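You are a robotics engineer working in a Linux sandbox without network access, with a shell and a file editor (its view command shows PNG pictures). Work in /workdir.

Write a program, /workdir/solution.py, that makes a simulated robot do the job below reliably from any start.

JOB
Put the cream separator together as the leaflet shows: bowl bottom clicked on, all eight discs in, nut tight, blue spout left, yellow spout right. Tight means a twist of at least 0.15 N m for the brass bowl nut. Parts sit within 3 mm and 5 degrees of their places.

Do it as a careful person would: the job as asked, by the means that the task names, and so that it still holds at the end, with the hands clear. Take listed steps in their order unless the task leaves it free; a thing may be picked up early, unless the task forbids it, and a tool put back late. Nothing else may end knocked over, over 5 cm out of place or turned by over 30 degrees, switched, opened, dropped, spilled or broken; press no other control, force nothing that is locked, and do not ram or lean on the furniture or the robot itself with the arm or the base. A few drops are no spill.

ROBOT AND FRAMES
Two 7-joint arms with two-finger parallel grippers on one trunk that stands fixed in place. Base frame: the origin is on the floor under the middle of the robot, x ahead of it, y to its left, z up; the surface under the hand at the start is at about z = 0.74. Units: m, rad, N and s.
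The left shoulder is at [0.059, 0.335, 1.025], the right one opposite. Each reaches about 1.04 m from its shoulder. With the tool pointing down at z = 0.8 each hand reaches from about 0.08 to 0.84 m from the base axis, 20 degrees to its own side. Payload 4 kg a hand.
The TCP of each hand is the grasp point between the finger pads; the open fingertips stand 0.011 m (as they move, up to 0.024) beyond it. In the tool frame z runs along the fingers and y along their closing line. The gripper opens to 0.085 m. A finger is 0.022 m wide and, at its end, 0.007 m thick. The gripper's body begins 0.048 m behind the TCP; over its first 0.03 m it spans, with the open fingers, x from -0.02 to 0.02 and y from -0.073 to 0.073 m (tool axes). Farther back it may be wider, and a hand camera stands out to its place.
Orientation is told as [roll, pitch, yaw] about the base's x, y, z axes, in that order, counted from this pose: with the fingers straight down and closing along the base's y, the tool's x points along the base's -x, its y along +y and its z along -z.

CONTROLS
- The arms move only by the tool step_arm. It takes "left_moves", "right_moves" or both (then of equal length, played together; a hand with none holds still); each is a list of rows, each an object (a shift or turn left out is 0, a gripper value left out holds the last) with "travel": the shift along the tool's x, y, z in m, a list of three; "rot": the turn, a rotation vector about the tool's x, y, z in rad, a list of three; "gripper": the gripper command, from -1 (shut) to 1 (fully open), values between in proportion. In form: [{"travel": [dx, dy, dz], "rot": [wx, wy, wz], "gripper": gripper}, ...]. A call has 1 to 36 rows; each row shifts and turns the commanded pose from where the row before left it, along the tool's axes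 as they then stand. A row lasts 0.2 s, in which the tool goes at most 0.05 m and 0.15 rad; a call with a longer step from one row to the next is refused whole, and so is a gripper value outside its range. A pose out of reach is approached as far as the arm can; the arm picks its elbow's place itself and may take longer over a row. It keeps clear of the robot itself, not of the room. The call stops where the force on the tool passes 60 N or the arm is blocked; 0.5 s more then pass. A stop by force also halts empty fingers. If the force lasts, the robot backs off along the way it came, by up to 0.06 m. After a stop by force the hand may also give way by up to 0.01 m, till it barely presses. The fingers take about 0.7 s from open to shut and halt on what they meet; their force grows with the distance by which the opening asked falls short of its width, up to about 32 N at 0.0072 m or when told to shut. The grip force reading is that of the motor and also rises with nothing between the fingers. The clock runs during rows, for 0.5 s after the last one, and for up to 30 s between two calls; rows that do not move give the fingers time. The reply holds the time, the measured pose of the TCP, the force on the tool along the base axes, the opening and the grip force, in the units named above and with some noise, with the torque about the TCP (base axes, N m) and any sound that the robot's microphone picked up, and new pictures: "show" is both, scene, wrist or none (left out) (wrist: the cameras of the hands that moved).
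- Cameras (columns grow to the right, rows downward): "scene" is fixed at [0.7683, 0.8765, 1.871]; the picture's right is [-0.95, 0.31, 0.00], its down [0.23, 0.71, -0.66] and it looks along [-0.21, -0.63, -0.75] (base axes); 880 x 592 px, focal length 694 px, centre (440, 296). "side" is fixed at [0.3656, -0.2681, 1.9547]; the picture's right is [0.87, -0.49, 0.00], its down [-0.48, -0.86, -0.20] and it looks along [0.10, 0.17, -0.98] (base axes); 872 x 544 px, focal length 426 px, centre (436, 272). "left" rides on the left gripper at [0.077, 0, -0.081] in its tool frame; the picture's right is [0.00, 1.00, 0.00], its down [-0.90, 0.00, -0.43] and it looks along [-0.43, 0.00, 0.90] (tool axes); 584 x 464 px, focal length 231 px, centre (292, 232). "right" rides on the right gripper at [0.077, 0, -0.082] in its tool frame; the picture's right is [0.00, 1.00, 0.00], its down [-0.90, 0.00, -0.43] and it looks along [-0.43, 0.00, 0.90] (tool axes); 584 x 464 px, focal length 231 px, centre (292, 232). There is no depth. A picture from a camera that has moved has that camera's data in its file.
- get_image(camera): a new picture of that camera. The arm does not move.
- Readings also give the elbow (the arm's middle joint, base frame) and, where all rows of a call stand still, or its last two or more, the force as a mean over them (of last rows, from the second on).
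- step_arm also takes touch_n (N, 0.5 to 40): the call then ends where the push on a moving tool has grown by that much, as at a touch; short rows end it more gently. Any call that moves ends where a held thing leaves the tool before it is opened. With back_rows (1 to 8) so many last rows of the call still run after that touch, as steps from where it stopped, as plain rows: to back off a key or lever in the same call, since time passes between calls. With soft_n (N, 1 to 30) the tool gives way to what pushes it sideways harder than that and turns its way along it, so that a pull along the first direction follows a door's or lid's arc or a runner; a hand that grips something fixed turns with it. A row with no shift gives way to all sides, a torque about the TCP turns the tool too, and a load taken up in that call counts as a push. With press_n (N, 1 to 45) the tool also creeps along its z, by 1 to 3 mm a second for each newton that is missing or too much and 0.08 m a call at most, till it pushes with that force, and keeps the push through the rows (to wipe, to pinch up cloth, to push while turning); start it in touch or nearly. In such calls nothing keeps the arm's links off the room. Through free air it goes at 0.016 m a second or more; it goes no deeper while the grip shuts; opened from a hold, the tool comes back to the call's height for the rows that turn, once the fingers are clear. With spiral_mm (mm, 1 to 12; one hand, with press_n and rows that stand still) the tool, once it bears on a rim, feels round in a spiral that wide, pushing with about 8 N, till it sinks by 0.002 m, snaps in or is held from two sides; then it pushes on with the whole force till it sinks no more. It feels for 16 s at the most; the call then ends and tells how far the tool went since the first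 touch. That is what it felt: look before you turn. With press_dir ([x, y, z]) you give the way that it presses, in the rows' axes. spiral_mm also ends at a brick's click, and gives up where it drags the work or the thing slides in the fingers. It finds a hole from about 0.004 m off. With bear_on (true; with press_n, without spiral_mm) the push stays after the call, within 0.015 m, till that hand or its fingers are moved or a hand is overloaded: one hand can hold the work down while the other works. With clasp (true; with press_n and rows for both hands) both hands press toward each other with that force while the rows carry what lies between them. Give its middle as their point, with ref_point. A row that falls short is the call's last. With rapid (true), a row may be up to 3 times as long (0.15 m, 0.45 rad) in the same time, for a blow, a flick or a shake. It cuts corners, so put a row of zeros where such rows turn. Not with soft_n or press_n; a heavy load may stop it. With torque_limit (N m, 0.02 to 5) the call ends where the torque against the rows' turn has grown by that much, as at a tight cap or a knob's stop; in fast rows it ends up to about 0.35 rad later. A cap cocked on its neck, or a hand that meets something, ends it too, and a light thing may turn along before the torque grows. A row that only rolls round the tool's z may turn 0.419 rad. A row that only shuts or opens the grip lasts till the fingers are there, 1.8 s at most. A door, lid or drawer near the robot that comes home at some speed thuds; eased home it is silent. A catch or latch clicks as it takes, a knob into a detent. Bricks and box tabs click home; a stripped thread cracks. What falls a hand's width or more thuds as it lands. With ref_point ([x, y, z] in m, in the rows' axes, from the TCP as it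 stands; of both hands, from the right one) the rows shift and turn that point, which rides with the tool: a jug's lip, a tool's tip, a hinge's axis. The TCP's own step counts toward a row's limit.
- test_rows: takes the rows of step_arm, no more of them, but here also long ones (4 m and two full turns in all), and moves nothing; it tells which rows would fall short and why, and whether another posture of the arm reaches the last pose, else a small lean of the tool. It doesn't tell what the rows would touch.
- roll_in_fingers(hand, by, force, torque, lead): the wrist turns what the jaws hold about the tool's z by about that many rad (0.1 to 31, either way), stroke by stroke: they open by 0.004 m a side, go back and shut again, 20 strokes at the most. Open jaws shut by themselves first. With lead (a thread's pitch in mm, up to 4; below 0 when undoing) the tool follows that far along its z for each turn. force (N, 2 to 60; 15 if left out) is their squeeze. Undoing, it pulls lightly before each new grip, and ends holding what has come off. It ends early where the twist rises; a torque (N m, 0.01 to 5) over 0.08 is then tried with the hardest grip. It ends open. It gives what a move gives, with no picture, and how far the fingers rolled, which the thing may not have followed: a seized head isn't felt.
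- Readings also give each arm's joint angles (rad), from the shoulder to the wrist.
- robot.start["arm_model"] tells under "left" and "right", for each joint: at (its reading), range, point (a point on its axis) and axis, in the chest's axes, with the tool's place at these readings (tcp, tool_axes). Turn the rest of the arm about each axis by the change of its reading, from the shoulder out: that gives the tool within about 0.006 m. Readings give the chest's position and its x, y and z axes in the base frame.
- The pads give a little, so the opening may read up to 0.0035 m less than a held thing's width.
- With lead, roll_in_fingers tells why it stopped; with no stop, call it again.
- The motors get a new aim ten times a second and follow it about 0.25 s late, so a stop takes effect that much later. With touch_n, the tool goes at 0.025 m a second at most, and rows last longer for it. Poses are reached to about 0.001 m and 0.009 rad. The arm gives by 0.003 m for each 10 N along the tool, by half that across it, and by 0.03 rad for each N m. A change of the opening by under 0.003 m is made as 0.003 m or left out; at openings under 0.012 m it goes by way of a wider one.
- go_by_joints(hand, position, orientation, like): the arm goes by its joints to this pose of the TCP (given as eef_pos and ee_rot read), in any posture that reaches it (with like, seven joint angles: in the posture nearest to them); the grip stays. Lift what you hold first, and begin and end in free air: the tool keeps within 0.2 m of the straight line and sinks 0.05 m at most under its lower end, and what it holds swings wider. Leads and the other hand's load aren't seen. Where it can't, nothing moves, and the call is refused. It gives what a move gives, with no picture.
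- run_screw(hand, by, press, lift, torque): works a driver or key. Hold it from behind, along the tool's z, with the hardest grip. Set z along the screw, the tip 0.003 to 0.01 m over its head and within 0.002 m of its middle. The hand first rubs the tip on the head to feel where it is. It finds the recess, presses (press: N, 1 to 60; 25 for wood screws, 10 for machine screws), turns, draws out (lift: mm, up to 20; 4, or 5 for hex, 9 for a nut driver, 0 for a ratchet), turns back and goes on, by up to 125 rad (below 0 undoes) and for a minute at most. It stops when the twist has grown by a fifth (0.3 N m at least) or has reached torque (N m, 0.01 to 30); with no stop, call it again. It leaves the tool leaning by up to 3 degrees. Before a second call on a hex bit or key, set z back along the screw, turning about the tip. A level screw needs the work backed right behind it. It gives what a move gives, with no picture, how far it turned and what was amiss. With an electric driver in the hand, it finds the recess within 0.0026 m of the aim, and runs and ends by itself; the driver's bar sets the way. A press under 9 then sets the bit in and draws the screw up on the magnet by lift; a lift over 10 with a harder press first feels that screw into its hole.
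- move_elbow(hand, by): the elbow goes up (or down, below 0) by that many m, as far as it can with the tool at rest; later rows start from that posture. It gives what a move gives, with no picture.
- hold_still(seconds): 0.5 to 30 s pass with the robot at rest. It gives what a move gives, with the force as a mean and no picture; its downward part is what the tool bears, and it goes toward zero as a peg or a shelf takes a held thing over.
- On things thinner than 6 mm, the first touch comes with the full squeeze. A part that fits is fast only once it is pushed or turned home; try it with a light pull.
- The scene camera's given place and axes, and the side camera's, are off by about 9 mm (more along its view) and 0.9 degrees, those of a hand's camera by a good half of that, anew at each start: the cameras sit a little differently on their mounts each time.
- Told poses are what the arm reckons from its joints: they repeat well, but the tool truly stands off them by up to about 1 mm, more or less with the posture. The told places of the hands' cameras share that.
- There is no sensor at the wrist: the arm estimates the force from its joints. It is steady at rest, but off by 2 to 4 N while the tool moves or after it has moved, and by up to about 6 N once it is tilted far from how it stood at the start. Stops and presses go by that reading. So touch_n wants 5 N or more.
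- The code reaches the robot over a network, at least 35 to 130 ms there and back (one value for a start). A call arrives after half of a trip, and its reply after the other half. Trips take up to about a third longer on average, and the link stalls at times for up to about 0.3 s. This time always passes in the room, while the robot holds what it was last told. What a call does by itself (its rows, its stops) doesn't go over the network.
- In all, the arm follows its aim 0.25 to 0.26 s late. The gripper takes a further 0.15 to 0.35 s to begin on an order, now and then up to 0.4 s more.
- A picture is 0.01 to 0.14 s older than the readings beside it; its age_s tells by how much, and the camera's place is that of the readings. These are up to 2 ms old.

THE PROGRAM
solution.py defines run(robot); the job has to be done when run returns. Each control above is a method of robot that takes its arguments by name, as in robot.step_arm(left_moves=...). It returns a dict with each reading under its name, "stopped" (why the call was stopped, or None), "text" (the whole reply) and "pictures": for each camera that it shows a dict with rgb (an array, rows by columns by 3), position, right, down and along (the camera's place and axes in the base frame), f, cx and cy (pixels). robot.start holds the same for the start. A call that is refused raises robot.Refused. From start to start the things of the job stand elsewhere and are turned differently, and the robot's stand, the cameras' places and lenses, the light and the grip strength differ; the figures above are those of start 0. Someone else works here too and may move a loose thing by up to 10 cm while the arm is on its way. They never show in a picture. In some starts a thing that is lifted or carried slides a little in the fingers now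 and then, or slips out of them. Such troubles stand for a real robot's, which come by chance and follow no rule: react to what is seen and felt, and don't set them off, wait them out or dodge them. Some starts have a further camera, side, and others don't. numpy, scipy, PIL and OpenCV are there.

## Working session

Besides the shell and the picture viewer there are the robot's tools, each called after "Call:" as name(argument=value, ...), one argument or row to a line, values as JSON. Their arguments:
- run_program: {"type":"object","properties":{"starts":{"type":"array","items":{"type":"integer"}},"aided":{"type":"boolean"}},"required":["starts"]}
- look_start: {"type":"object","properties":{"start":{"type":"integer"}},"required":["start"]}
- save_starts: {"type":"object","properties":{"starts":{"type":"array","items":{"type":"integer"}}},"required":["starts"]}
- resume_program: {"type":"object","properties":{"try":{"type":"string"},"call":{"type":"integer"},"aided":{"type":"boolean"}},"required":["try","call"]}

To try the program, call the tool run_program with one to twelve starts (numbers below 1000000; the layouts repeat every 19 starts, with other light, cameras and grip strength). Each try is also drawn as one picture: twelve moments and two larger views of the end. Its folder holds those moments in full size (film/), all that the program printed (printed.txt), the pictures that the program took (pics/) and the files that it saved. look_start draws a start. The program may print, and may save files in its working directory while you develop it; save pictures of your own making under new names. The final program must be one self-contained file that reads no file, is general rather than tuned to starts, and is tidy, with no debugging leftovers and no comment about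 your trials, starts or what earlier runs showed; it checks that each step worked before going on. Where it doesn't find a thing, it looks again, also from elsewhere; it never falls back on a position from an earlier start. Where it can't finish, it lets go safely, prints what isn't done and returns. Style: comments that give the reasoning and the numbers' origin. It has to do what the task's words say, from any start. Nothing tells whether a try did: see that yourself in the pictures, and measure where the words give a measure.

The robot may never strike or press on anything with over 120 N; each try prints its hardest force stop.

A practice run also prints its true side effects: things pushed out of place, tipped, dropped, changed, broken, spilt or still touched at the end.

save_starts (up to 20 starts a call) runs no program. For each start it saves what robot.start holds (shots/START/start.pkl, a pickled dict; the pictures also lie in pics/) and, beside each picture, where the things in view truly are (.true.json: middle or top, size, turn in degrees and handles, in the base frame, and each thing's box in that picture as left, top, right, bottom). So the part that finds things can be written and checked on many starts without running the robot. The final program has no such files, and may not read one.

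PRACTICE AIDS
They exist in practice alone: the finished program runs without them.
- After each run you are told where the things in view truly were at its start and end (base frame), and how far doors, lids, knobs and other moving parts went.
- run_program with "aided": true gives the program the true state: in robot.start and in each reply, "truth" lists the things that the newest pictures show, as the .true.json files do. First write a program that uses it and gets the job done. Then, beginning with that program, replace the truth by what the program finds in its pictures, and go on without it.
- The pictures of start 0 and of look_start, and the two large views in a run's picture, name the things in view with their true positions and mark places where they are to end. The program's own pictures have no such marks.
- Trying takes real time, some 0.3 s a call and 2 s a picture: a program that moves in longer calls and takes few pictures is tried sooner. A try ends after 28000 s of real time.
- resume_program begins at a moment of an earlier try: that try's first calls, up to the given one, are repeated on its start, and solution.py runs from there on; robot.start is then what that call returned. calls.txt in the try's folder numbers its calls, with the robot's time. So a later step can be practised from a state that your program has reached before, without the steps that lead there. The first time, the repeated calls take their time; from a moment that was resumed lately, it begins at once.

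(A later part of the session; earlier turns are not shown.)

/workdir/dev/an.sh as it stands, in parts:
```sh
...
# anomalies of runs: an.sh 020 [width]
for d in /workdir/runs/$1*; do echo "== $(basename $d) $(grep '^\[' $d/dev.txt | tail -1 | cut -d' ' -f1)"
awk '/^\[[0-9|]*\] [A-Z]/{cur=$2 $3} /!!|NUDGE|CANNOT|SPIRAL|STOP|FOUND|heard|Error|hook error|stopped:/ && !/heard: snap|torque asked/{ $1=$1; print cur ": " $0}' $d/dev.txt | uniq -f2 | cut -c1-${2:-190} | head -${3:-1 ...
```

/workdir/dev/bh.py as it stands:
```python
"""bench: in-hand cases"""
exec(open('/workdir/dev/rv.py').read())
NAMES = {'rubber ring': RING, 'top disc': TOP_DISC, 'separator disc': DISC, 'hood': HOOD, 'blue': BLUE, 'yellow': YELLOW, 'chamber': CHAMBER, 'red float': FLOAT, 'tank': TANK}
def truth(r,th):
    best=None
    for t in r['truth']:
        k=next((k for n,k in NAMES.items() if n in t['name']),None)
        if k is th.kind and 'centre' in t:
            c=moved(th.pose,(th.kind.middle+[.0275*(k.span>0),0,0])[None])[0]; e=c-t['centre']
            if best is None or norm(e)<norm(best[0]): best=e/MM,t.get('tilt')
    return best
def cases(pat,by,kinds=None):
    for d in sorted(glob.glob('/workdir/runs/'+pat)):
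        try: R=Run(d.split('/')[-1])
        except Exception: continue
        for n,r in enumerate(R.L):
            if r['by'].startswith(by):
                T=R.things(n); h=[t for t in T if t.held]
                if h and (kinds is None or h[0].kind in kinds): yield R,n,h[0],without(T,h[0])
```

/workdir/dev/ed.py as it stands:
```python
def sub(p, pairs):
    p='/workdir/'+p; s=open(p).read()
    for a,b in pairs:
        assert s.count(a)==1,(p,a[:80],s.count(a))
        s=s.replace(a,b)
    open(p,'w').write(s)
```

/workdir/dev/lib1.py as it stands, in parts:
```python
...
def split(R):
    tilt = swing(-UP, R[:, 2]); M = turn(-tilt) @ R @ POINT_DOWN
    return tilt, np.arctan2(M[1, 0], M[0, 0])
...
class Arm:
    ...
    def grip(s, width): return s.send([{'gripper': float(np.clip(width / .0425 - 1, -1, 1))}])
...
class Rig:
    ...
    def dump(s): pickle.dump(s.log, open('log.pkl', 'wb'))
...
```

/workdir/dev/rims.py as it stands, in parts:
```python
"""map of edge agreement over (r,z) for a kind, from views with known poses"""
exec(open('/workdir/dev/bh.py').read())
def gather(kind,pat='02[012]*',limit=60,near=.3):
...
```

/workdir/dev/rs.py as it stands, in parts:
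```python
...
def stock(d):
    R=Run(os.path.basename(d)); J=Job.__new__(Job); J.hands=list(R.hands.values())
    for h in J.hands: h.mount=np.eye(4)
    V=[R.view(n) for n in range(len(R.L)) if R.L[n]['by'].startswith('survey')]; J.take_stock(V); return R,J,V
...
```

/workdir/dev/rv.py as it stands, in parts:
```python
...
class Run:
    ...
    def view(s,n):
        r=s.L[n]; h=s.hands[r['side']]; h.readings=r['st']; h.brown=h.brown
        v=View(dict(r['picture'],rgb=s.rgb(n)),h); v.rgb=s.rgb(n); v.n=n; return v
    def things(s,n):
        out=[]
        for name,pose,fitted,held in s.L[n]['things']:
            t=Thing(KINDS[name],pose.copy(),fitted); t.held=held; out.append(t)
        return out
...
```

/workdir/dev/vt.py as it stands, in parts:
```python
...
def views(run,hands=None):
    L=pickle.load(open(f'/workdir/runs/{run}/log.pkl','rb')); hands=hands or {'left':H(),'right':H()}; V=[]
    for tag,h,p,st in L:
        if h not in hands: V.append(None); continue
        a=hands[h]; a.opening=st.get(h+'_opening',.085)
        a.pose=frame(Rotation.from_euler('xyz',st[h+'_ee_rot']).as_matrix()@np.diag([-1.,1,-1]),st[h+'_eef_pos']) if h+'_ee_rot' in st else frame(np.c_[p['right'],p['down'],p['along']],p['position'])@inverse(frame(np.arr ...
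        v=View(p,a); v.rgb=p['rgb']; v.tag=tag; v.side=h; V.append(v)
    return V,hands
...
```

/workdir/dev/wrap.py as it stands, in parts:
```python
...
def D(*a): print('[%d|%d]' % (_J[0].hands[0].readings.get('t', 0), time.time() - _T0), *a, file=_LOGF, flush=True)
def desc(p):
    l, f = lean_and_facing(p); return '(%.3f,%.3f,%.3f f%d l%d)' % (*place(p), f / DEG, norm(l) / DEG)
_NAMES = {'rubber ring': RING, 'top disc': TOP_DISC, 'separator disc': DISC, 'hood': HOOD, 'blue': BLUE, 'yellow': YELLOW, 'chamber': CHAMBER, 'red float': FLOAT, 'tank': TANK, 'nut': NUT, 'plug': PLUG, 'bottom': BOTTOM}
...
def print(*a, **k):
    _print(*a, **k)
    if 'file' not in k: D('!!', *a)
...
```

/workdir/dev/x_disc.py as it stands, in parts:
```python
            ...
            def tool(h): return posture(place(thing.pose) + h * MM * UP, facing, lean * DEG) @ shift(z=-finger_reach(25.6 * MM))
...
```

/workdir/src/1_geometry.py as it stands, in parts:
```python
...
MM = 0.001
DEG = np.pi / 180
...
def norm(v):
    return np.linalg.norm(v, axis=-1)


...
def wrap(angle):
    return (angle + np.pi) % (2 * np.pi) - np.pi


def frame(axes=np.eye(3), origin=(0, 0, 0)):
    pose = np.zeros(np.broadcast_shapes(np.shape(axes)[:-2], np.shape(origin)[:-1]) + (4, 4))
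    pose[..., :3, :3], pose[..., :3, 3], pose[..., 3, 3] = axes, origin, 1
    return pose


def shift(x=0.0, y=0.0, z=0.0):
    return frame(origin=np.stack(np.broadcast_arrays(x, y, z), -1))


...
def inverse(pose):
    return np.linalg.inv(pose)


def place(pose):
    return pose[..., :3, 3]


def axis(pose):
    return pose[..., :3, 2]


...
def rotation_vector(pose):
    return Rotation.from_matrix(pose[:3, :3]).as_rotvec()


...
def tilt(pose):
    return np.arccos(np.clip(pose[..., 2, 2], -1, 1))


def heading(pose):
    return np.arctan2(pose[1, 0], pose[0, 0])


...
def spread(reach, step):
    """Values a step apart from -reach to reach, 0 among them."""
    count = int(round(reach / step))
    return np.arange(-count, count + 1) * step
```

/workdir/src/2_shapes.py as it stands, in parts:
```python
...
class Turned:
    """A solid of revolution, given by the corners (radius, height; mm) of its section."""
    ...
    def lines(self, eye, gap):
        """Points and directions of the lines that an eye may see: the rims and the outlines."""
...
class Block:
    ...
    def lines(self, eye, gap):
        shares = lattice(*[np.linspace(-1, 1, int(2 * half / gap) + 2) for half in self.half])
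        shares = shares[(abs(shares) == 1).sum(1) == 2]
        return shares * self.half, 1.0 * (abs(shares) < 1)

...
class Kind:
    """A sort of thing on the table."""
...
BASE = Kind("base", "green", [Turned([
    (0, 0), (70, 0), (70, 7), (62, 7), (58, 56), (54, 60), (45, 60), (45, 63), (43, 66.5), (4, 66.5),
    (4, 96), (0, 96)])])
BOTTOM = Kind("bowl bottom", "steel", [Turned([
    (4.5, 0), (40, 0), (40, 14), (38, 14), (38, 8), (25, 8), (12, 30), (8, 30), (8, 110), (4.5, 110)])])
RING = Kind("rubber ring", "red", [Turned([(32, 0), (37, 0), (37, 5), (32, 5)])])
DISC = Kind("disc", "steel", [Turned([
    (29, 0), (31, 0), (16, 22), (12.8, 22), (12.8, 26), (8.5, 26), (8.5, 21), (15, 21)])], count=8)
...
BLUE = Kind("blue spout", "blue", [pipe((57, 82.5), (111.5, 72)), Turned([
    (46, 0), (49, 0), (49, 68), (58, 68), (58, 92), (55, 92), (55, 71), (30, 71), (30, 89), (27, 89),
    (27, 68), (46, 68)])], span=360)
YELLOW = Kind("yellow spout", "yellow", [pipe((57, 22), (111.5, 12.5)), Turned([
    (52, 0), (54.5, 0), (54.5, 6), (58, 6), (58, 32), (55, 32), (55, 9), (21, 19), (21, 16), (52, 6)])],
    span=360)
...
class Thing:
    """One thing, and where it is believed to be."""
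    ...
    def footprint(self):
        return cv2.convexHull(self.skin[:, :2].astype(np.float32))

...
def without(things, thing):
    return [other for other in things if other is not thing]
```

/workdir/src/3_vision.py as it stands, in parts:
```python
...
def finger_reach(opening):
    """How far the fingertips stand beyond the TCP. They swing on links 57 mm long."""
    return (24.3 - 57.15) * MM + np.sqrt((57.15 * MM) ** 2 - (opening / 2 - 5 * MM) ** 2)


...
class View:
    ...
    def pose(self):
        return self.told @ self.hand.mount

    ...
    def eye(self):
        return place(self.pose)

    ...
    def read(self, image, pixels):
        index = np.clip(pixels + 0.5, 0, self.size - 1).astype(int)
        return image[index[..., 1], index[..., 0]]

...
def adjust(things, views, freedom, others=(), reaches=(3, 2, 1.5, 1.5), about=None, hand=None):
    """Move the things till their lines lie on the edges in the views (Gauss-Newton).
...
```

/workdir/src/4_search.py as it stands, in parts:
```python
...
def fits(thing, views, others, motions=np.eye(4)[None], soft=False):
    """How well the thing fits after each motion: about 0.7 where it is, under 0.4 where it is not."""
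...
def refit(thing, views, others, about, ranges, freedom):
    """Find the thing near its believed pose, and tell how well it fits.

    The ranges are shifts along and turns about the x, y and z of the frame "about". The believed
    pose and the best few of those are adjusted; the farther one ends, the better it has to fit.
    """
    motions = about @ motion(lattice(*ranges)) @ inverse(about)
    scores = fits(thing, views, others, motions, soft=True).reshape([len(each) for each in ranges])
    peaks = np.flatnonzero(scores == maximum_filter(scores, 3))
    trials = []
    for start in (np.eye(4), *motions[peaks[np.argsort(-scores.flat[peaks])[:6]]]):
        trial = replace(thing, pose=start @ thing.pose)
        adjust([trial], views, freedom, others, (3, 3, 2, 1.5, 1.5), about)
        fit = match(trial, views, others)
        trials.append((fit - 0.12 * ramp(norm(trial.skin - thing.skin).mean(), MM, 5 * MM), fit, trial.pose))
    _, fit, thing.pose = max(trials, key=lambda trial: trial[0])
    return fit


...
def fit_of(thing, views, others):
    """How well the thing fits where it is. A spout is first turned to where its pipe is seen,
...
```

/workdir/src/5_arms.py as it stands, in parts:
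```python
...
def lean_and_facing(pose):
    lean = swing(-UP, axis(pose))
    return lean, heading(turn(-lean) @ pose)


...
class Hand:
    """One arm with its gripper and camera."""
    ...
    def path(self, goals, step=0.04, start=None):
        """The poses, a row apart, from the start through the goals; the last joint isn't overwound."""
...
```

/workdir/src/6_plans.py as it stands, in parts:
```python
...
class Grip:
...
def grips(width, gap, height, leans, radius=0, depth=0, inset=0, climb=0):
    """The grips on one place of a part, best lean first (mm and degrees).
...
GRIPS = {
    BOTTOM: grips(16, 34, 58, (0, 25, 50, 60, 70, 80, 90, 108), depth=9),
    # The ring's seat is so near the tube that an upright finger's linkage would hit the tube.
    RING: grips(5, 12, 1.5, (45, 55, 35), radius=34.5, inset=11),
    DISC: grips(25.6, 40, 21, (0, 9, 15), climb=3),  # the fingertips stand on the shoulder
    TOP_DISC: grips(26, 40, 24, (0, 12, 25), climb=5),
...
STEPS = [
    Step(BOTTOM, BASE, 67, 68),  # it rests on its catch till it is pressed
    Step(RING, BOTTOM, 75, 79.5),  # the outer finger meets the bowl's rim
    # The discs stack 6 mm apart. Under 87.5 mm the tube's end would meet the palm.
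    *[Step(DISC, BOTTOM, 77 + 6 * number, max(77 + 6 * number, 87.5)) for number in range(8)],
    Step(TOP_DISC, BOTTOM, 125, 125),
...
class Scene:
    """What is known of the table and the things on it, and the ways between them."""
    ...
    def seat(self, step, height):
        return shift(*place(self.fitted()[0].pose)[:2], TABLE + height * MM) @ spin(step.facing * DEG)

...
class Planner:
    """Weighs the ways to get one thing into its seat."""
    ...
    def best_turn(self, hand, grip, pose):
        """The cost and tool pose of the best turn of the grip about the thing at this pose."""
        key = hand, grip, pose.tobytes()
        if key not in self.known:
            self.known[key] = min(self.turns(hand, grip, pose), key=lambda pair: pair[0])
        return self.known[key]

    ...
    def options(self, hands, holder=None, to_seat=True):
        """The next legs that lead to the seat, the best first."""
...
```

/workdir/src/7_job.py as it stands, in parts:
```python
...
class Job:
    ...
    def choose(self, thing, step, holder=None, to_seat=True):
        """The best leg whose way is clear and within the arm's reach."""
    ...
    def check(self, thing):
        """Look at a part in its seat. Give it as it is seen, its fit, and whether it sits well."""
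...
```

View /tmp/o.png

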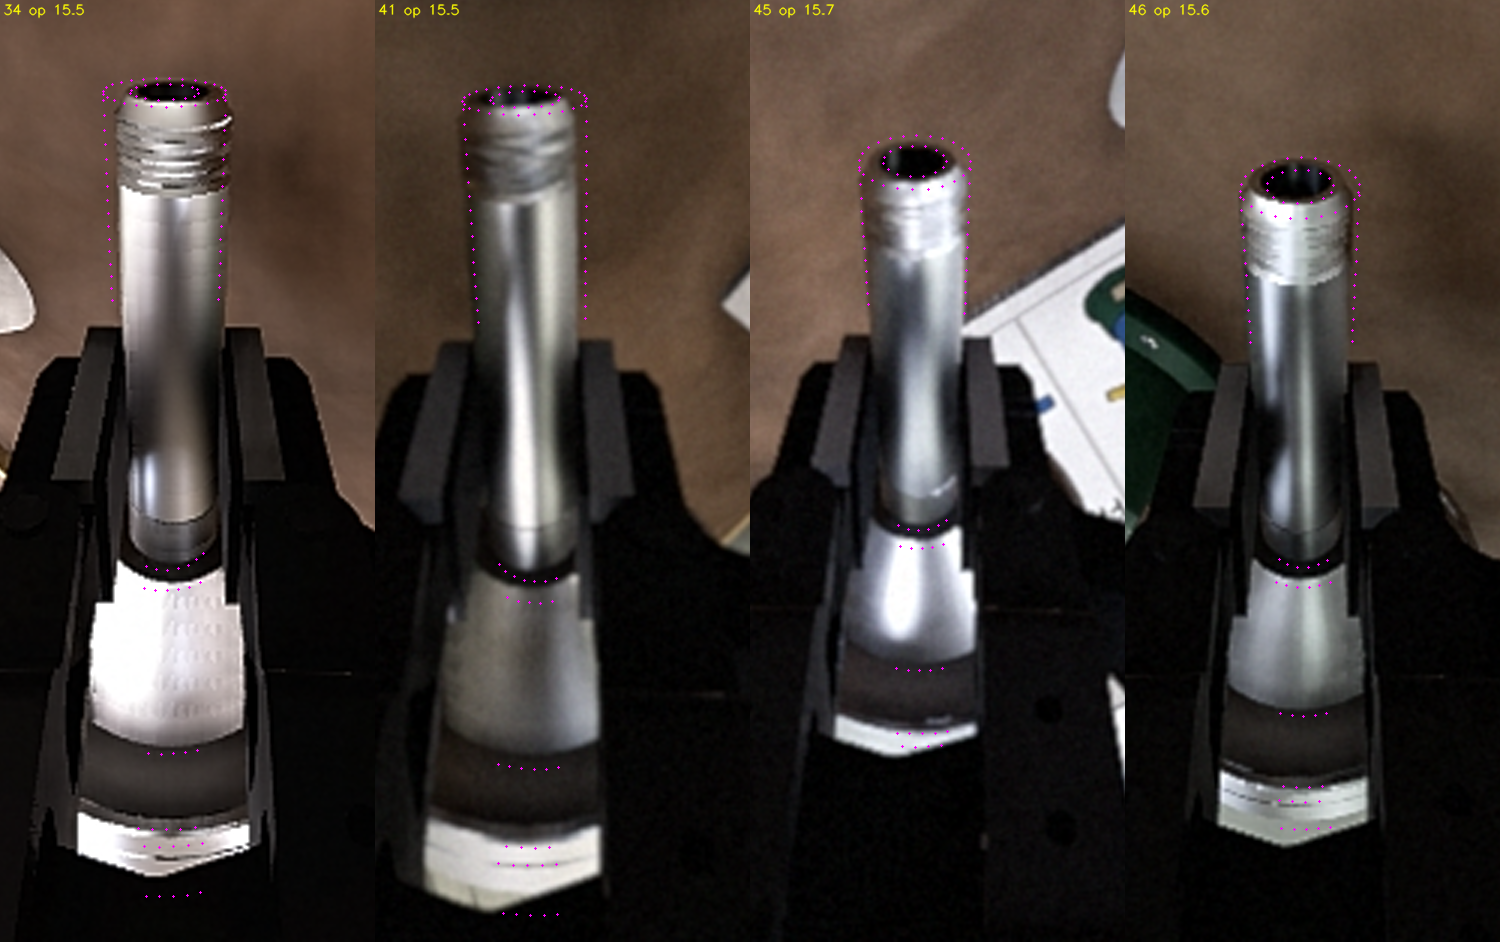

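```bash
cd /workdir && cat > /tmp/a.py <<'E'
exec(open('dev/bh.py').read())
items=[]
for R,n,t,o in cases('02[02]*',('take',),[BOTTOM]):
    if R.dir[-2:]!='42': items.append(('hand',R.view(n),t,o))
for d in sorted(glob.glob('runs/02[02]*')):
    R=Run(d.split('/')[-1])
    if R.dir[-2:] in('42','40'): continue
    for n,r in enumerate(R.L[:34]):
        T=R.things(n); b=[t for t in T if t.kind is BOTTOM]
        if b and r['by'].startswith('look_at') and norm(b[0].middle-r['picture']['position'])<.26 and not b[0].held and sum(t.fitted for t in T)<=3:
            v=R.view(n)
            if len(v.lines(b[0],without(T,b[0]))[0])>150: items.append(('seat' if b[0].fitted else 'table',v,b[0],without(T,b[0])))
print([sum(i[0]==k for i in items) for k in ('hand','seat','table')])
def score(c):
    K=Kind('b','steel',[Turned(c)]); S={'hand':[],'seat':[],'table':[]}; D=[]
    for k,v,t,o in items:
        x=Thing(K,t.pose.copy())
        if k=='hand':
            pads=v.tool@shift(z=finger_reach(v.opening)-5*MM); adjust([x],[v],[1.2*MM,MM,1.2*MM,2*DEG,3*DEG,DEG],o,(5,3,2,1.5,1.5),pads)
            e=inverse(pads)@x.pose@inverse(t.pose)@pads; D.append(np.r_[place(e)[[0,2]]/MM,rotation_vector(e)[1]/DEG])
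        else: adjust([x],[v],[2*MM,2*MM,0,0,0,3*DEG*x.lies],o)
        S[k].append(fits(x,[v],o)[0])
    return ' '.join('%s %.3f'%(k,np.mean(s)) for k,s in S.items())+' d %s sd %s'%(np.mean(D,0),np.std(D,0))
def c(r=8,top=110,ch=0,rt=5.5,sh=30,rs=12,bore=4.5,rc=25):
    return [(4.5,0),(40,0),(40,14),(38,14),(38,8),(rc,8),(rs,sh),(r,sh)]+([(r,top-ch),(rt,top)] if ch else [(r,top)])+[(bore,top)]
print('old',score(c()))
for kw in [dict(ch=3),dict(ch=3,r=7.6),dict(ch=3,r=7.3),dict(ch=2,r=7.6),dict(ch=4,r=7.6),dict(ch=3,r=7.6,rt=6),dict(ch=3,r=7.6,rt=5),dict(ch=3,r=7.6,top=109),dict(ch=3,r=7.6,top=111),dict(ch=3,r=7.6,sh=31),dict(ch=3,r=7.6,sh=29),dict(ch=3,r=7.6,rs=11),dict(ch=3,r=7.6,bore=5),dict(ch=3,r=7.6,rc=24),dict(ch=3,r=7.6,rc=26)]: print(kw,score(c(**kw)))
E
time python3 /tmp/a.py
```

```text
[13, 49, 14]
old hand 0.518 seat 0.679 table 0.609 d [-0.   1.1 -0.2] sd [0.5 0.9 0.6]
{'ch': 3} hand 0.569 seat 0.687 table 0.608 d [-0.   0.6  0. ] sd [0.4 0.9 0.8]
{'ch': 3, 'r': 7.6} hand 0.577 seat 0.679 table 0.608 d [0.2 0.2 0.6] sd [0.6 0.9 0.5]
{'ch': 3, 'r': 7.3} hand 0.558 seat 0.667 table 0.606 d [0.1 0.3 0.3] sd [0.6 0.7 1.1]
{'ch': 2, 'r': 7.6} hand 0.548 seat 0.679 table 0.607 d [0.1 0.3 0.6] sd [0.5 0.7 0.6]
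{'ch': 4, 'r': 7.6} hand 0.561 seat 0.677 table 0.604 d [0.2 0.3 0.5] sd [0.6 0.6 0.7]
{'ch': 3, 'r': 7.6, 'rt': 6} hand 0.576 seat 0.678 table 0.604 d [0.2 0.2 0.5] sd [0.6 0.7 0.4]
{'ch': 3, 'r': 7.6, 'rt': 5} hand 0.571 seat 0.685 table 0.607 d [0.2 0.3 0.5] sd [0.5 0.7 0.5]
{'ch': 3, 'r': 7.6, 'top': 109} hand 0.571 seat 0.674 table 0.586 d [0.4 0.4 0.4] sd [0.8 0.5 0.7]
{'ch': 3, 'r': 7.6, 'top': 111} hand 0.546 seat 0.675 table 0.605 d [-0.2  0.3  0.3] sd [0.3 0.8 0.7]
{'ch': 3, 'r': 7.6, 'sh': 31} hand 0.563 seat 0.678 table 0.608 d [0.  0.3 0.5] sd [0.7 0.9 0.6]
{'ch': 3, 'r': 7.6, 'sh': 29} hand 0.550 seat 0.679 table 0.591 d [0.2 0.3 0.5] sd [0.6 0.8 0.5]
{'ch': 3, 'r': 7.6, 'rs': 11} hand 0.585 seat 0.672 table 0.610 d [0.1 0.3 0.5] sd [0.6 0.7 0.6]
{'ch': 3, 'r': 7.6, 'bore': 5} hand 0.581 seat 0.680 table 0.607 d [0.1 0.3 0.5] sd [0.5 0.8 0.5]
{'ch': 3, 'r': 7.6, 'rc': 24} hand 0.543 seat 0.661 table 0.599 d [0.2 0.2 0.5] sd [0.5 0.7 0.5]
{'ch': 3, 'r': 7.6, 'rc': 26} hand 0.557 seat 0.659 table 0.596 d [0.2 0.1 0.7] sd [0.7 0.8 0.5]
real	0m31.420s
user	0m31.038s
sys	0m0.559s
```

```bash
cd /workdir && cat > /tmp/e.py <<'E'
exec(open('dev/ed.py').read())
sub('src/2_shapes.py',[('''    (4.5, 0), (40, 0), (40, 14), (38, 14), (38, 8), (25, 8), (12, 30), (8, 30), (8, 110), (4.5, 110)])])''',
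'''    (4.7, 0), (40, 0), (40, 14), (38, 14), (38, 8), (25, 8), (11.5, 30), (7.8, 30), (7.8, 107),
    (5.5, 110), (4.7, 110)])])''')])
sub('src/4_search.py',[('''    trials = []
    for start in (np.eye(4), *motions[peaks[np.argsort(-scores.flat[peaks])[:6]]]):
        trial = replace(thing, pose=start @ thing.pose)
        adjust([trial], views, freedom, others, (3, 3, 2, 1.5, 1.5), about)
''','''    trials = []
    for start in (np.eye(4), *motions[peaks[np.argsort(-scores.flat[peaks])[:6]]]):
        trial = replace(thing, pose=start @ thing.pose)
        adjust([trial], views, freedom, others, (3 if trials else 5, 3, 2, 1.5, 1.5), about)
''')])
E
python3 /tmp/e.py; cat > /tmp/a.py <<'E'
exec(open('dev/bh.py').read())
from collections import defaultdict
S=defaultdict(list)
for R,n,t,o in cases('02[02]*',('take',),[BOTTOM]):
    v=R.view(n); pads=v.tool@shift(z=finger_reach(v.opening)-5*MM); p0=t.pose
    f=refit(t,[v],o,pads,[spread(6*MM,3*MM),[0],np.arange(-9,28,3)*MM,spread(6*DEG,3*DEG),spread(24*DEG,3*DEG),[0]],[1.2*MM,MM,1.2*MM,2*DEG,3*DEG,DEG])
    e=inverse(pads)@t.pose@inverse(p0)@pads; print(R.dir[-2:],'%.2f'%f,place(e)[[0,2]]/MM,'%.0f'%(rotation_vector(e)[1]/DEG),end=' | ')
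print()
import re
for d in sorted(glob.glob('runs/022*')):
    if d[-2:] in('40','42'): continue
    R=Run(d.split('/')[-1]); txt=open(d+'/dev.txt').read(); views=[]
    for k,n in re.findall(r'check(\d) \S+ v(\d+)',txt):
        k,n=int(k),int(n)
        if k>2: continue
        views=(views if k>1 else [])+[R.view(n)]; T=R.things(n)
        fitted=[t for t in T if t.fitted]; order=[s.kind for s in STEPS]
        t=max(fitted[1:],key=lambda t:(order.index(t.kind),t.pose[2,3])); o=without(T,t); seen=replace(t)
        f=refit(seen,views,o,t.pose,[spread(2*MM,2*MM),spread(2*MM,2*MM),np.arange(-2,11,2)*MM,spread(12*DEG,3*DEG),spread(12*DEG,3*DEG),[0]],[1.5*MM,1.5*MM,2*MM,4*DEG,4*DEG,5*DEG*t.aimed])
        tr=truth(R.L[n],t)
        S[t.kind.name].append('%s%s:%.2f z%.0f t%.1f/%s'%(d[-2:],"'"*(k-1),f,(seen.middle-t.middle)[2]/MM,tilt(seen.pose)/DEG,tr[1] if tr and norm(tr[0])<9 else '-'))
for k,l in S.items(): print(k,'|'.join(l))
E
time python3 /tmp/a.py
```

```text
33 0.50 [ 0.8 -0. ] -0 | 33 0.64 [0.5 0.4] 0 | 34 0.56 [0.2 0.5] 1 | 35 0.70 [-1.   0.6] -0 | 36 0.66 [ 0.3 -0.3] -0 | 37 0.71 [-0.3  0.1] 0 | 38 0.62 [-0.3  2.2] 1 | 39 0.59 [-0.1  0.7] -0 | 41 0.50 [-0.4  2.8] -0 | 42 0.60 [ 5.3 27.6] -3 | 43 0.56 [ 2.7 -5. ] 5 | 44 0.66 [-0.2  0.5] 0 | 45 0.60 [0.3 0.3] 1 | 46 0.55 [0.6 1.1] -0 | Traceback (most recent call last):
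  File "/tmp/a.py", line 18, in <module>
    t=max(fitted[1:],key=lambda t:(order.index(t.kind),t.pose[2,3])); o=without(T,t); seen=replace(t)
  File "/tmp/a.py", line 18, in <lambda>
    t=max(fitted[1:],key=lambda t:(order.index(t.kind),t.pose[2,3])); o=without(T,t); seen=replace(t)
                                   ~~~~~~~~~~~^^^^^^^^
ValueError: Kind(name='base', paint='green', solids=[<__main__.Turned object at 0x7ff6b77f3230>], count=1, span=0) is not in list

real	0m4.564s
user	0m4.543s
sys	0m0.212s
```

```bash
cd /workdir && sed -i 's/order=\[s.kind for s in STEPS\]/order=[BASE]+[s.kind for s in STEPS]/; s/max(fitted\[1:\],/max(fitted,/' /tmp/a.py && time python3 /tmp/a.py | tail -n +2
```

```text
bowl bottom 39:0.62 z0 t0.2/-|41:0.58 z0 t0.5/-|43:0.73 z-1 t0.2/-|44:0.70 z-1 t0.1/-|45:0.70 z1 t0.4/-|45':0.71 z0 t0.3/-|46:0.72 z1 t0.2/-
rubber ring 39:0.85 z1 t0.2/0|39':0.87 z1 t0.2/0|41:0.86 z2 t0.6/0|41':0.90 z2 t0.3/0|43:0.85 z1 t0.6/0|43':0.89 z0 t0.2/0|44:0.85 z1 t0.6/0|44':0.89 z1 t1.0/0|45:0.86 z1 t0.6/0|45':0.90 z1 t0.1/0|46:0.79 z2 t4.6/6|46':0.85 z3 t4.4/6|46:0.86 z2 t0.2/0|46':0.90 z1 t0.9/0
disc 39:0.69 z-0 t1.4/-|39:0.69 z0 t0.5/-|39:0.70 z1 t0.1/-|39:0.64 z0 t0.3/-|39:0.68 z0 t0.8/0|39:0.60 z1 t0.6/-|39:0.69 z-1 t0.5/0|39:0.63 z0 t0.5/0|41:0.67 z1 t0.6/-|41:0.71 z-1 t0.5/-|41:0.66 z1 t0.5/-|41:0.65 z1 t0.5/-|41:0.63 z0 t0.2/-|41:0.58 z-0 t0.5/-|41:0.66 z-0 t0.5/0|41:0.61 z0 t0.2/0|43:0.65 z2 t0.9/-|43:0.68 z1 t3.3/-|43':0.71 z0 t4.0/-|43:0.65 z1 t3.1/-|43':0.71 z0 t3.3/-|43:0.71 z1 t3.4/-|43':0.69 z0 t3.3/-|43:0.68 z1 t3.1/-|43':0.67 z1 t3.3/-|43:0.54 z1 t3.2/-|43':0.66 z1 t4.5/-|43:0.61 z1 t3.3/4|43:0.65 z1 t3.0/4|43':0.65 z1 t3.1/4|44:0.70 z0 t0.5/-|44:0.75 z0 t1.5/0|44:0.73 z1 t0.5/-|44:0.70 z2 t1.9/-|44:0.63 z1 t0.8/-|44:0.67 z-0 t0.8/-|44:0.66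 z0 t0.8/0|44:0.64 z-0 t0.9/0|45:0.57 z1 t2.9/-|45':0.65 z1 t4.2/-|45:0.58 z1 t2.7/-|45':0.66 z2 t3.8/-|45:0.67 z2 t4.0/-|45':0.73 z1 t4.2/-|45:0.66 z1 t4.2/-|45':0.71 z1 t4.3/-|45:0.63 z3 t3.1/-|45':0.68 z1 t3.7/-|45:0.65 z1 t3.9/-|45':0.71 z1 t3.9/-|45:0.63 z1 t3.7/-|45':0.67 z1 t3.2/-|45:0.57 z2 t3.7/-|45':0.64 z0 t3.5/-|45:0.64 z1 t0.6/-|45:0.65 z1 t0.1/-|45:0.62 z0 t0.3/-|45:0.61 z0 t0.4/0|46:0.68 z0 t0.7/-|46:0.66 z-0 t0.6/-|46:0.64 z1 t0.7/-|46:0.70 z1 t0.4/-|46:0.65 z0 t0.4/-|46:0.62 z1 t0.9/-|46':0.61 z-0 t0.9/-|46:0.67 z-0 t0.4/-|46:0.56 z1 t0.1/0
top disc 39:0.72 z1 t0.6/0|41:0.75 z1 t0.7/0|43:0.74 z-0 t2.3/4|43':0.77 z0 t3.2/4|43:0.74 z1 t3.5/4|43':0.73 z0 t4.0/4|44:0.75 z0 t0.4/0|45:0.73 z1 t0.5/0|46:0.76 z1 t0.5/0
hood 39:0.69 z-2 t0.1/0|41:0.69 z-2 t0.1/0|43:0.70 z-0 t1.2/0|44:0.64 z-2 t1.0/1|45:0.71 z2 t0.6/2|45':0.68 z1 t0.9/2|45:0.62 z1 t0.6/2|45':0.65 z-1 t2.0/2|46:0.73 z-1 t0.7/0
nut 41:0.57 z1 t7.8/-|41':0.63 z-3 t8.0/-|43:0.58 z1 t2.8/-|44:0.61 z-0 t2.1/-|44':0.62 z-2 t1.0/-|45:0.59 z-0 t1.1/-|46:0.61 z0 t0.3/-|46:0.61 z-0 t1.0/-|46:0.65 z1 t12.0/-
blue spout 41:0.77 z-1 t0.6/0|41':0.81 z-1 t0.8/0|43:0.76 z-0 t0.2/0|44:0.78 z-1 t0.3/0|45:0.79 z-1 t0.3/0|46:0.74 z-1 t0.1/0
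yellow spout 41:0.80 z-2 t1.1/0|43:0.78 z-0 t0.6/0|43':0.84 z-1 t0.4/0|44:0.79 z-1 t0.1/0|44':0.82 z-1 t0.3/0|45:0.75 z-1 t0.8/0|46:0.77 z2 t4.7/5|46':0.82 z1 t3.7/5
float chamber 41:0.89 z-1 t0.4/0|43:0.89 z-0 t0.5/0|44:0.84 z-1 t0.6/0|45:0.83 z-1 t0.7/0|46:0.82 z1 t1.9/4|46':0.85 z3 t4.6/4
float 41:0.72 z0 t1.7/0|43:0.70 z1 t3.1/0|43':0.77 z0 t2.0/0|44:0.75 z3 t1.5/0|44':0.77 z0 t3.9/0|46:0.75 z4 t2.1/4|46':0.75 z2 t2.6/4|46:0.73 z9 t2.8/4|46':0.76 z2 t1.3/4
tank 41:0.80 z-1 t0.3/0|43:0.82 z2 t2.8/3|43':0.83 z2 t2.7/3|44:0.78 z3 t7.5/8|46:0.75 z3 t10.6/12|46':0.67 z1 t9.1/12
plug 41:0.59 z-2 t0.4/-|43:0.64 z0 t1.1/-|44:0.65 z1 t7.1/-|44':0.68 z1 t7.9/-|46:0.30 z8 t16.3/-|46':0.05 z0 t1.4/-
real	0m41.429s
user	0m41.213s
sys	0m0.382s
```

```bash
cd /workdir && cat dev/rs.py | head -30; cat > dev/pl.py <<'E'
"""planner replay"""
exec(open('/workdir/dev/bh.py').read())
def desc(p):
    l, f = lean_and_facing(p); return '(%.3f,%.3f,%.3f f%d l%d)' % (*place(p), f / DEG, norm(l) / DEG)
def mkscene(T):
    b=next(t for t in T if t.kind is BASE); T.sort(key=lambda t:t is not b); x,y=place(b.pose)[:2]
    return Scene(np.float32([(x-.24,y-.635),(x+.435,y-.635),(x+.435,y+.635),(x-.24,y+.635)]),T)
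def mkhands(R=None):
    hs=[]
    for s in ('left','right'):
        h=Hand(None,{},s); h.pose=h.home; h.readings={s+'_joint angles':[0]*7,s+'_opening':.085}; h.camera=R.hands[s].camera if R else None; hs.append(h)
    return hs
def topview(sc,path='/tmp/o.png'):
    im=np.full((800,1400,3),230,np.uint8); f=lambda p:np.c_[700-p[:,1]*1000,1100-p[:,0]*1000].astype(np.int32)
    cv2.polylines(im,[f(sc.table)],True,(0,0,0))
    for t in sc.things:
        p=f(t.footprint()[:,0]); cv2.polylines(im,[p],True,(200,0,0)); cv2.putText(im,t.kind.name[:9],tuple(int(a) for a in p.mean(0)-(25,0)),0,.4,(0,0,0))
    cv2.imwrite(path,cv2.resize(im[100:],None,fx=.7,fy=.7,interpolation=cv2.INTER_AREA))
E
tail -5 runs/022_start40/dev.txt | cut -c1-200; head -3 runs/022_start40/dev.txt | cut -c1-300; grep -n -B3 -m1 "no way" runs/022_start45/dev.txt | cut -c1-150
```

```text
"""replay take_stock on recorded surveys: python3 dev/rs.py glob..."""
exec(open('/workdir/dev/rv.py').read())
import os
def stock(d):
    R=Run(os.path.basename(d)); J=Job.__new__(Job); J.hands=list(R.hands.values())
    for h in J.hands: h.mount=np.eye(4)
    V=[R.view(n) for n in range(len(R.L)) if R.L[n]['by'].startswith('survey')]; J.take_stock(V); return R,J,V
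if __name__=='__main__':
  for g in sys.argv[1:]:
    for d in sorted(glob.glob('/workdir/runs/'+g)):
        if not os.path.exists(d+'/views.pkl'): continue
        t0=time.time(); R,J,V=stock(d); T=J.scene.things; have=[t.kind for t in T]
        fits={}
        for t in T: fits[t.kind.name]=min(fits.get(t.kind.name,1),match(replace(t),best_views(t,V),J.scene.but(t)))
        errs=[]
        for tr in {tuple(x['centre']):x for r in R.L[:len(V)] for x in r['truth'] if 'centre' in x}.values():
            errs.append(min(norm(moved(t.pose,(t.kind.middle+[.0275*(t.kind.span==360),0,0])[None])[0]-tr['centre']) for t in T))
        print(os.path.basename(d),'%.0fs'%(time.time()-t0),'lack',[k.name for k in (REST,STAND,LEAFLET) if k not in have]+[t.kind.name for t in J.missing],'propped',[t.kind.name for t in T if t.propped],'maxerr %.1f'%(max(errs or [0])/MM),{k:round(float(f),2) for k,f in fits.items() if f<.53})
[65|112] !! bowl bottom: no way found to bring the bowl bottom to its place
[65|113] !! bowl bottom: no way found to bring the bowl bottom to its place
[65|113] !! bowl bottom: no way found to bring the bowl bottom to its place
[65|114] !! bowl bottom: no way found to bring the bowl bottom to its place
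[65|114] !! Gave up: the bowl bottom wouldn't go in. Not done: bowl bottom, rubber ring, disc, disc, disc, disc, disc, disc, disc, disc, top disc, hood, nut, blue spout, yellow spout, float chamber, f
[65|105] survey [(array([-6.4,  1.1, -5.3]), array([ 6.8,  5.8, -5.9])), (array([ 2.5, -0.6, -6.5]), array([ 0.8, -1.5, -1.7]))] missing [] propped ['leaflet'] base [638.1 -80.3 740. ] n 23
[65|106] !! bowl bottom: no way found to bring the bowl bottom to its place
[65|107] !! bowl bottom: no way found to bring the bowl bottom to its place
245-[1072|2147]   lower  [ -0.3   0.5 171.8] [ 0.5 -0.8  2.7]
246-[1076|2162]   check1 0.83 v113 off [-0.6 -0.4 -0.7] tilt 0.6  seat err [1.5 1.  0. ] tilt 0.0/0
247-[1076|2168]   CANNOT right (0.544,-0.159,0.884 f-90 l29) (0.445,-0.165,0.779 f-45 l29) right hand would fall short: row 13, 14, 15, 16, 17, 18, 19
248:[1076|2176] !! float: no way found to bring the float to its place
```

```bash
cd /workdir && ls runs | grep -E "^01[4-9]" | tr '\n' ' '; cat > /tmp/a.py <<'E'
import sys; sys.argv=['x']; __name__='m'
exec(open('dev/rs.py').read())
out={}
for d in sorted(glob.glob('runs/0[12]*'),reverse=True):
    L=int(d.split('start')[1])%19
    if L in out or not os.path.exists(d+'/views.pkl'): continue
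    try: R,J,V=stock(d)
    except Exception as e: print(d,repr(e)[:80]); continue
    out[L]=(J.scene.table,[(t.kind.name,t.pose,t.fitted,t.propped) for t in J.scene.things]); print(L,len(out[L][1]),end='; ',flush=True)
pickle.dump(out,open('dev/scenes.pkl','wb'))
E
timeout 570 python3 /tmp/a.py
```

```text
014_start25 015_start29 015_start30 015_start31 016_start29 017_start32 017_start33 017_start34 017_start35 018_start32 019_start33 019_start34 019_start35 019_start36 019_start37 019_start38 8 23; 7 23; 6 23; 5 23; 4 23; 3 23; 2 23; 1 23; 0 23; 18 23; 15 23; 17 23; 16 23; 14 23; 13 23; 12 23; 11 23; 10 23; 
```

```bash
cd /workdir && cat > dev/dry.py <<'E'
"""dry run of the planner over the recorded layouts: dry.py [layouts]"""
exec(open('/workdir/dev/pl.py').read())
SC=pickle.load(open('/workdir/dev/scenes.pkl','rb'))
def job(L):
    table,T=SC[L]; J=Job.__new__(Job); J.hands=mkhands(); J.scene=Scene(table,[Thing(KINDS[n],p.copy(),f,pr) for n,p,f,pr in T]); J.can_follow=lambda h,g:True; J.to_do=list(STEPS); return J
def dry(J,step,thing):
    out=[]
    for _ in range(5):
        try: leg=J.choose(thing,step)
        except Trouble as e: out.append('NONE'); break
        out.append('%s%.1f%s'%(leg.hand.side[0],leg.cost,'' if leg.final else '>'))
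        if leg.final: break
        thing.pose=leg.end@inverse(leg.grip.pose); thing.propped=False
    thing.pose=J.scene.seat(step,step.seat); thing.fitted=True
    return ''.join(out)
if __name__=='__main__':
  for L in map(int,sys.argv[1:] or sorted(SC)):
    J=job(L); t0=time.time(); row=[]
    for step in STEPS:
        th=min([t for t in J.scene.things if t.kind is step.kind and not t.fitted],key=J.scene.off_axis)
        r=dry(J,step,th)
        if step.kind is not DISC or len(r)>4: row.append(step.kind.name[-5:].strip()+':'+r)
    print(L,' '.join(row),'%ds'%(time.time()-t0),flush=True)
E
export OMP_NUM_THREADS=1 OPENBLAS_NUM_THREADS=1; (python3 dev/dry.py 0 1 2 3 4 5 6 7 8 > /tmp/d1 &  python3 dev/dry.py 10 11 12 13 14 15 16 17 18 > /tmp/d2; wait); cat /tmp/d1 /tmp/d2
```

```text
0 ottom:r3.0 ring:l0.5 disc:l0.8 hood:r0.8 nut:r0.3 spout:r0.0 spout:r0.0 amber:r0.3 float:r3.0 tank:r0.0 plug:r0.3 4s
1 ottom:r1.6 ring:r0.5 disc:r0.5 hood:l0.7 nut:r0.0 spout:r0.0 spout:r0.0 amber:r0.0 float:r0.0 tank:r0.0 plug:l1.3 5s
2 ottom:NONE ring:l0.5 disc:l0.6 hood:l0.8 nut:l1.6>r0.0 spout:r0.0 spout:r0.0 amber:r0.6 float:r1.4 tank:r0.0 plug:r0.3 3s
3 ottom:r2.2 ring:l0.5 disc:l0.5 hood:l0.5 nut:l0.4 spout:l0.3 spout:r0.3 amber:r0.1 float:r0.6 tank:r0.6 plug:r0.9 4s
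4 ottom:l0.0 ring:l0.5 disc:l0.1 hood:l0.2 nut:l0.0 spout:r0.1 spout:r0.0 amber:r0.0 float:r0.2 tank:r0.0 plug:l2.8>l0.3 9s
5 ottom:r2.8 ring:l0.5 disc:l0.5 hood:l0.5 nut:r0.5 spout:r0.0 spout:r0.1 amber:r0.3 float:r0.5 tank:r0.0 plug:r0.3 6s
6 ottom:l0.0 ring:l0.6 disc:l0.1 hood:l0.1 nut:r0.0 spout:r0.4 spout:r0.2 amber:r0.0 float:r0.1 tank:r0.0 plug:r0.3 6s
7 ottom:r2.0 ring:l0.5 disc:l0.1 hood:l0.2 nut:l0.0 spout:l0.3 spout:r0.4 amber:r0.3 float:r3.1>l0.0 tank:r0.0 plug:r0.2 9s
8 ottom:l2.0 ring:r0.6 disc:l0.2 hood:l0.4 nut:l0.0 spout:r0.0 spout:r0.0 amber:r0.0 float:r0.0 tank:r0.0 plug:l1.0 6s
10 ottom:l2.5 ring:l0.6 disc:l0.1 hood:l0.1 nut:l0.0 spout:l0.0 spout:r0.2 amber:r0.0 float:r0.3 tank:r0.0 plug:l1.7 6s
11 ottom:l2.0 ring:l0.5 disc:l0.5 hood:l0.5 nut:l0.3 spout:l0.2 spout:r0.4 amber:r0.1 float:r0.6 tank:r0.3 plug:l0.6 4s
12 ottom:l1.8 ring:l0.5 disc:l0.2 hood:l0.4 nut:r0.0 spout:r0.0 spout:r0.4 amber:r0.0 float:r0.1 tank:r0.0 plug:l3.3>r0.0 11s
13 ottom:l3.5 ring:l0.5 disc:l0.1 hood:l0.6 nut:l0.0 spout:r0.0 spout:r0.0 amber:r0.0 float:r0.1 tank:r0.0 plug:r0.2 5s
14 ottom:r5.2>l1.5 ring:l0.5 disc:l0.8 hood:r0.7 nut:r0.0 spout:r0.0 spout:r0.3 amber:r0.4 float:r0.6 tank:r0.1 plug:r0.3 5s
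15 ottom:r3.9 ring:l0.5 disc:l0.1 hood:l0.2 nut:l0.0 spout:l0.4 spout:r0.0 amber:r0.2 float:r0.0 tank:r0.0 plug:r3.2>r0.3 12s
16 ottom:r4.8 ring:l0.5 disc:l0.5 hood:r0.8 nut:r0.1 spout:r0.4 spout:r0.0 amber:r0.0 float:r0.0 tank:r0.2 plug:r2.2 9s
17 ottom:l0.0 ring:l0.5 disc:l0.1 hood:l0.1 nut:l0.0 spout:l0.0 spout:r0.1 amber:r0.2 float:r0.6 tank:r0.0 plug:l0.3 5s
18 ottom:l0.1 ring:l0.5 disc:l0.5 hood:l0.8 nut:l0.3 spout:l0.3 spout:r0.4 amber:r0.6 float:r0.3 tank:r0.3 plug:r1.4 5s
```

```bash
cd /workdir && cat > /tmp/a.py <<'E'
__name__='m'
exec(open('dev/dry.py').read())
J=job(2); topview(J.scene); th=next(t for t in J.scene.things if t.kind is BOTTOM); print(th.middle/MM,axis(th.pose)*10)
P=Planner(J.scene,th,STEPS[0])
for h in J.hands:
  for g in GRIPS[BOTTOM]:
    a=P.best_turn(h,g,th.pose); b=P.best_turn(h,g,P.seat)
    if np.isfinite(a[0]): print(h.side,'%d'%(np.arctan2(-g.pose[0,2]*-1,-g.pose[2,2])/DEG),'%.1f %.1f'%(a[0],b[0]),desc(a[1]))
print([(l.hand.side,round(l.cost,1),l.final) for l in P.options(J.hands)])
E
python3 /tmp/a.py
```

```text
[728.9 -20.7 764.4] [-0.3 -9.4 -3.3]
[]
```

View /tmp/o.png

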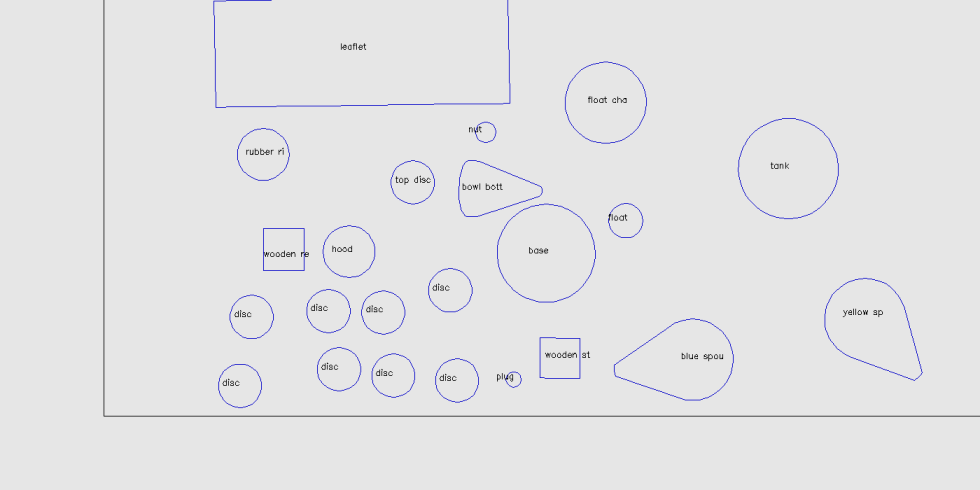

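```bash
cd /workdir && cat > /tmp/a.py <<'E'
__name__='m'
exec(open('dev/dry.py').read())
J=job(2); th=next(t for t in J.scene.things if t.kind is BOTTOM)
P=Planner(J.scene,th,STEPS[0])
for h in J.hands:
  for ht in (42,50,58,70,85):
   for gap in (34,26):
    for g in grips(16,gap,ht,(40,50,60,70,80,90,100,108,120,130),depth=9):
      a=P.best_turn(h,g,th.pose); b=P.best_turn(h,g,P.seat)
      if np.isfinite(a[0]): print(h.side,ht,gap,'%d'%(np.arctan2(g.pose[0,2],-g.pose[2,2])/DEG),'%.1f %.1f'%(a[0],b[0]),desc(a[1]))
  for d in (7,):
   for s in (1,-1):
    g=Grip(frame(np.array([[0,0,-1],[s,0,0],[0,-s,0]],float),((40-d)*MM+finger_reach(.014),0,7*MM)),14*MM,28*MM); print(np.linalg.det(g.pose))
    a=P.best_turn(h,g,th.pose); print(h.side,'plate',a[0],a[1] is not None and desc(a[1]))
E
python3 /tmp/a.py
```

```text
left 42 34 100 1.1 inf (0.725,-0.010,0.783 f-95 l17)
left 42 34 -100 1.6 inf (0.725,-0.010,0.783 f84 l17)
left 42 26 100 0.8 inf (0.725,-0.010,0.783 f-95 l17)
left 42 26 -100 1.2 inf (0.725,-0.010,0.783 f84 l17)
left 50 34 108 1.1 inf (0.725,-0.016,0.781 f-96 l14)
left 50 34 -108 1.4 inf (0.725,-0.016,0.781 f83 l14)
left 50 26 100 2.8 inf (0.725,-0.018,0.781 f-95 l17)
left 50 26 -100 3.2 inf (0.725,-0.018,0.781 f84 l17)
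left 50 26 108 0.7 inf (0.725,-0.016,0.781 f-96 l14)
left 50 26 -108 1.1 inf (0.725,-0.016,0.781 f83 l14)
1.0
left plate 0.8818868602018052 (0.701,0.009,0.827 f173 l35)
1.0
left plate 0.0011808084059675799 (0.701,0.009,0.827 f-6 l35)
right 42 34 80 3.0 0.1 (0.729,-0.016,0.782 f-91 l29)
right 42 34 -80 2.8 0.4 (0.729,-0.016,0.782 f88 l29)
right 42 34 89 1.4 0.3 (0.729,-0.013,0.783 f-91 l19)
right 42 34 -89 1.1 inf (0.729,-0.013,0.783 f88 l19)
right 42 34 100 1.1 inf (0.725,-0.010,0.783 f-95 l17)
right 42 34 -100 0.6 inf (0.725,-0.010,0.783 f84 l17)
right 42 26 80 2.0 0.1 (0.729,-0.016,0.782 f-91 l29)
right 42 26 -80 1.8 0.4 (0.729,-0.016,0.782 f88 l29)
right 42 26 89 1.1 0.3 (0.729,-0.013,0.783 f-91 l19)
right 42 26 -89 0.8 inf (0.729,-0.013,0.783 f88 l19)
right 42 26 100 0.7 inf (0.725,-0.010,0.783 f-95 l17)
right 42 26 -100 0.3 inf (0.725,-0.010,0.783 f84 l17)
right 50 34 89 3.0 0.1 (0.729,-0.021,0.780 f-91 l19)
right 50 34 -89 2.7 inf (0.729,-0.021,0.780 f88 l19)
right 50 34 108 1.4 inf (0.725,-0.016,0.781 f-96 l14)
right 50 34 -108 0.9 inf (0.725,-0.016,0.781 f83 l14)
right 50 26 89 2.4 0.1 (0.729,-0.021,0.780 f-91 l19)
right 50 26 -89 2.1 inf (0.729,-0.021,0.780 f88 l19)
right 50 26 100 2.6 inf (0.725,-0.018,0.781 f-95 l17)
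right 50 26 -100 2.2 inf (0.725,-0.018,0.781 f84 l17)
right 50 26 108 1.1 inf (0.725,-0.016,0.781 f-96 l14)
right 50 26 -108 0.5 inf (0.725,-0.016,0.781 f83 l14)
right 58 34 100 3.4 0.7 (0.729,-0.026,0.778 f-91 l9)
right 58 34 -100 3.1 inf (0.729,-0.026,0.778 f88 l9)
right 58 26 100 2.9 0.7 (0.729,-0.026,0.778 f-91 l9)
right 58 26 -100 2.5 inf (0.729,-0.026,0.778 f88 l9)
1.0
right plate 0.8503649284038323 (0.701,0.009,0.827 f173 l35)
1.0
right plate 0.0 (0.715,0.007,0.832 f-4 l24)
```

```bash
cd /workdir && cat > /tmp/a.py <<'E'
exec(open('dev/bh.py').read())
for run in (41,43,44,45,46):
  R=Run('022_start%d'%run)
  for kind,key,off in ((BLUE,'blue',180),(YELLOW,'yellow',0)):
    out=[]
    for n,r in enumerate(R.L):
      t=[t for t in R.things(n) if t.kind is kind]; tr=[x for x in r['truth'] if key in x['name']]
      if t and tr and (t[0].held or norm(t[0].middle-r['picture']['position'])<.3) and 'survey' not in r['by']:
        t=t[0]; v=R.view(n); s=replace(t); o=[x for x in R.things(n) if x.kind is not kind and not x.held]; f=fit_of(s,[v],o)
        out.append('%s%d:%.0f/%.0f'%('H' if t.held else 'F' if t.fitted else 't',n,wrap(heading(t.pose)-(tr[0]['yaw']+off)*DEG)/DEG,wrap(heading(s.pose)-(tr[0]['yaw']+off)*DEG)/DEG))
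    print(run,key,' '.join(out[:12]))
E
python3 /tmp/a.py
```

```text
41 blue t17:-0/-0 t77:-0/-0 H78:1/1 H79:1/1 F80:1/1 F81:1/-1 F82:1/-2 F85:1/1 F87:1/1 F89:1/1 F90:1/1 F91:1/1
41 yellow t78:1/1 t83:1/-0 H84:0/-1 H85:0/0 F86:-1/-1 F87:-1/-1 F89:-1/0 F90:-1/0 F91:-1/-1 F92:-1/-1 F93:-1/0 F94:-1/0
43 blue t14:0/0 t15:0/0 t16:0/0 t22:0/0 t85:0/0 t86:1/1 t87:1/1 t88:0/0 t91:1/-0 H92:1/0 H93:-0/-0 F94:0/0
43 yellow t95:-0/-0 H96:-0/-0 H97:-0/-0 F98:-1/-1 F99:-1/-1 F100:-1/-1 F101:-1/-1 F102:-1/179 F103:-1/0 F104:-1/-1 F105:-1/-1 F106:-1/-1
44 blue t29:-0/-0 t30:-0/-0 t32:-0/-0 t36:-0/-0 t84:-0/-0 t85:-0/-1 H86:1/1 H87:0/0 F88:0/0 F92:0/0 F96:0/0 F97:0/0
44 yellow t89:-0/-0 t90:-1/-1 H91:-1/-1 H92:-0/-0 F93:-4/178 F94:-4/-1 F95:-4/-1 F96:-4/-4 F97:-4/-1 F98:-4/-4 F99:-4/-4 F101:-4/-1
45 blue t16:-1/-1 t30:-1/-1 t33:-1/-1 t34:-1/-1 t36:-1/-1 t40:-1/-1 t41:-1/-1 t95:-1/0 H96:-2/-5 H97:-2/1 F98:-2/0 F102:-2/-2
45 yellow t99:0/-1 H100:1/1 H101:1/-0 t102:0/-1 H103:-0/-0 H104:-2/-0 t105:-2/0 t106:0/0 H107:0/0 H108:0/0 F109:0/1 F110:0/0
46 blue t23:1/1 t26:1/1 t82:1/0 H83:1/1 H84:1/1 F85:0/-1 F88:0/0 F92:-1/-1 F93:-1/-1 F94:-1/-1 F95:-2/-0 F96:-2/-0
46 yellow t83:-0/-0 t86:-0/-1 H87:-0/-0 H88:0/0 F89:1/1 F90:1/-178 F91:1/1 F92:1/1 F93:1/1 F94:1/2 F95:-1/-1 F96:-1/179
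```

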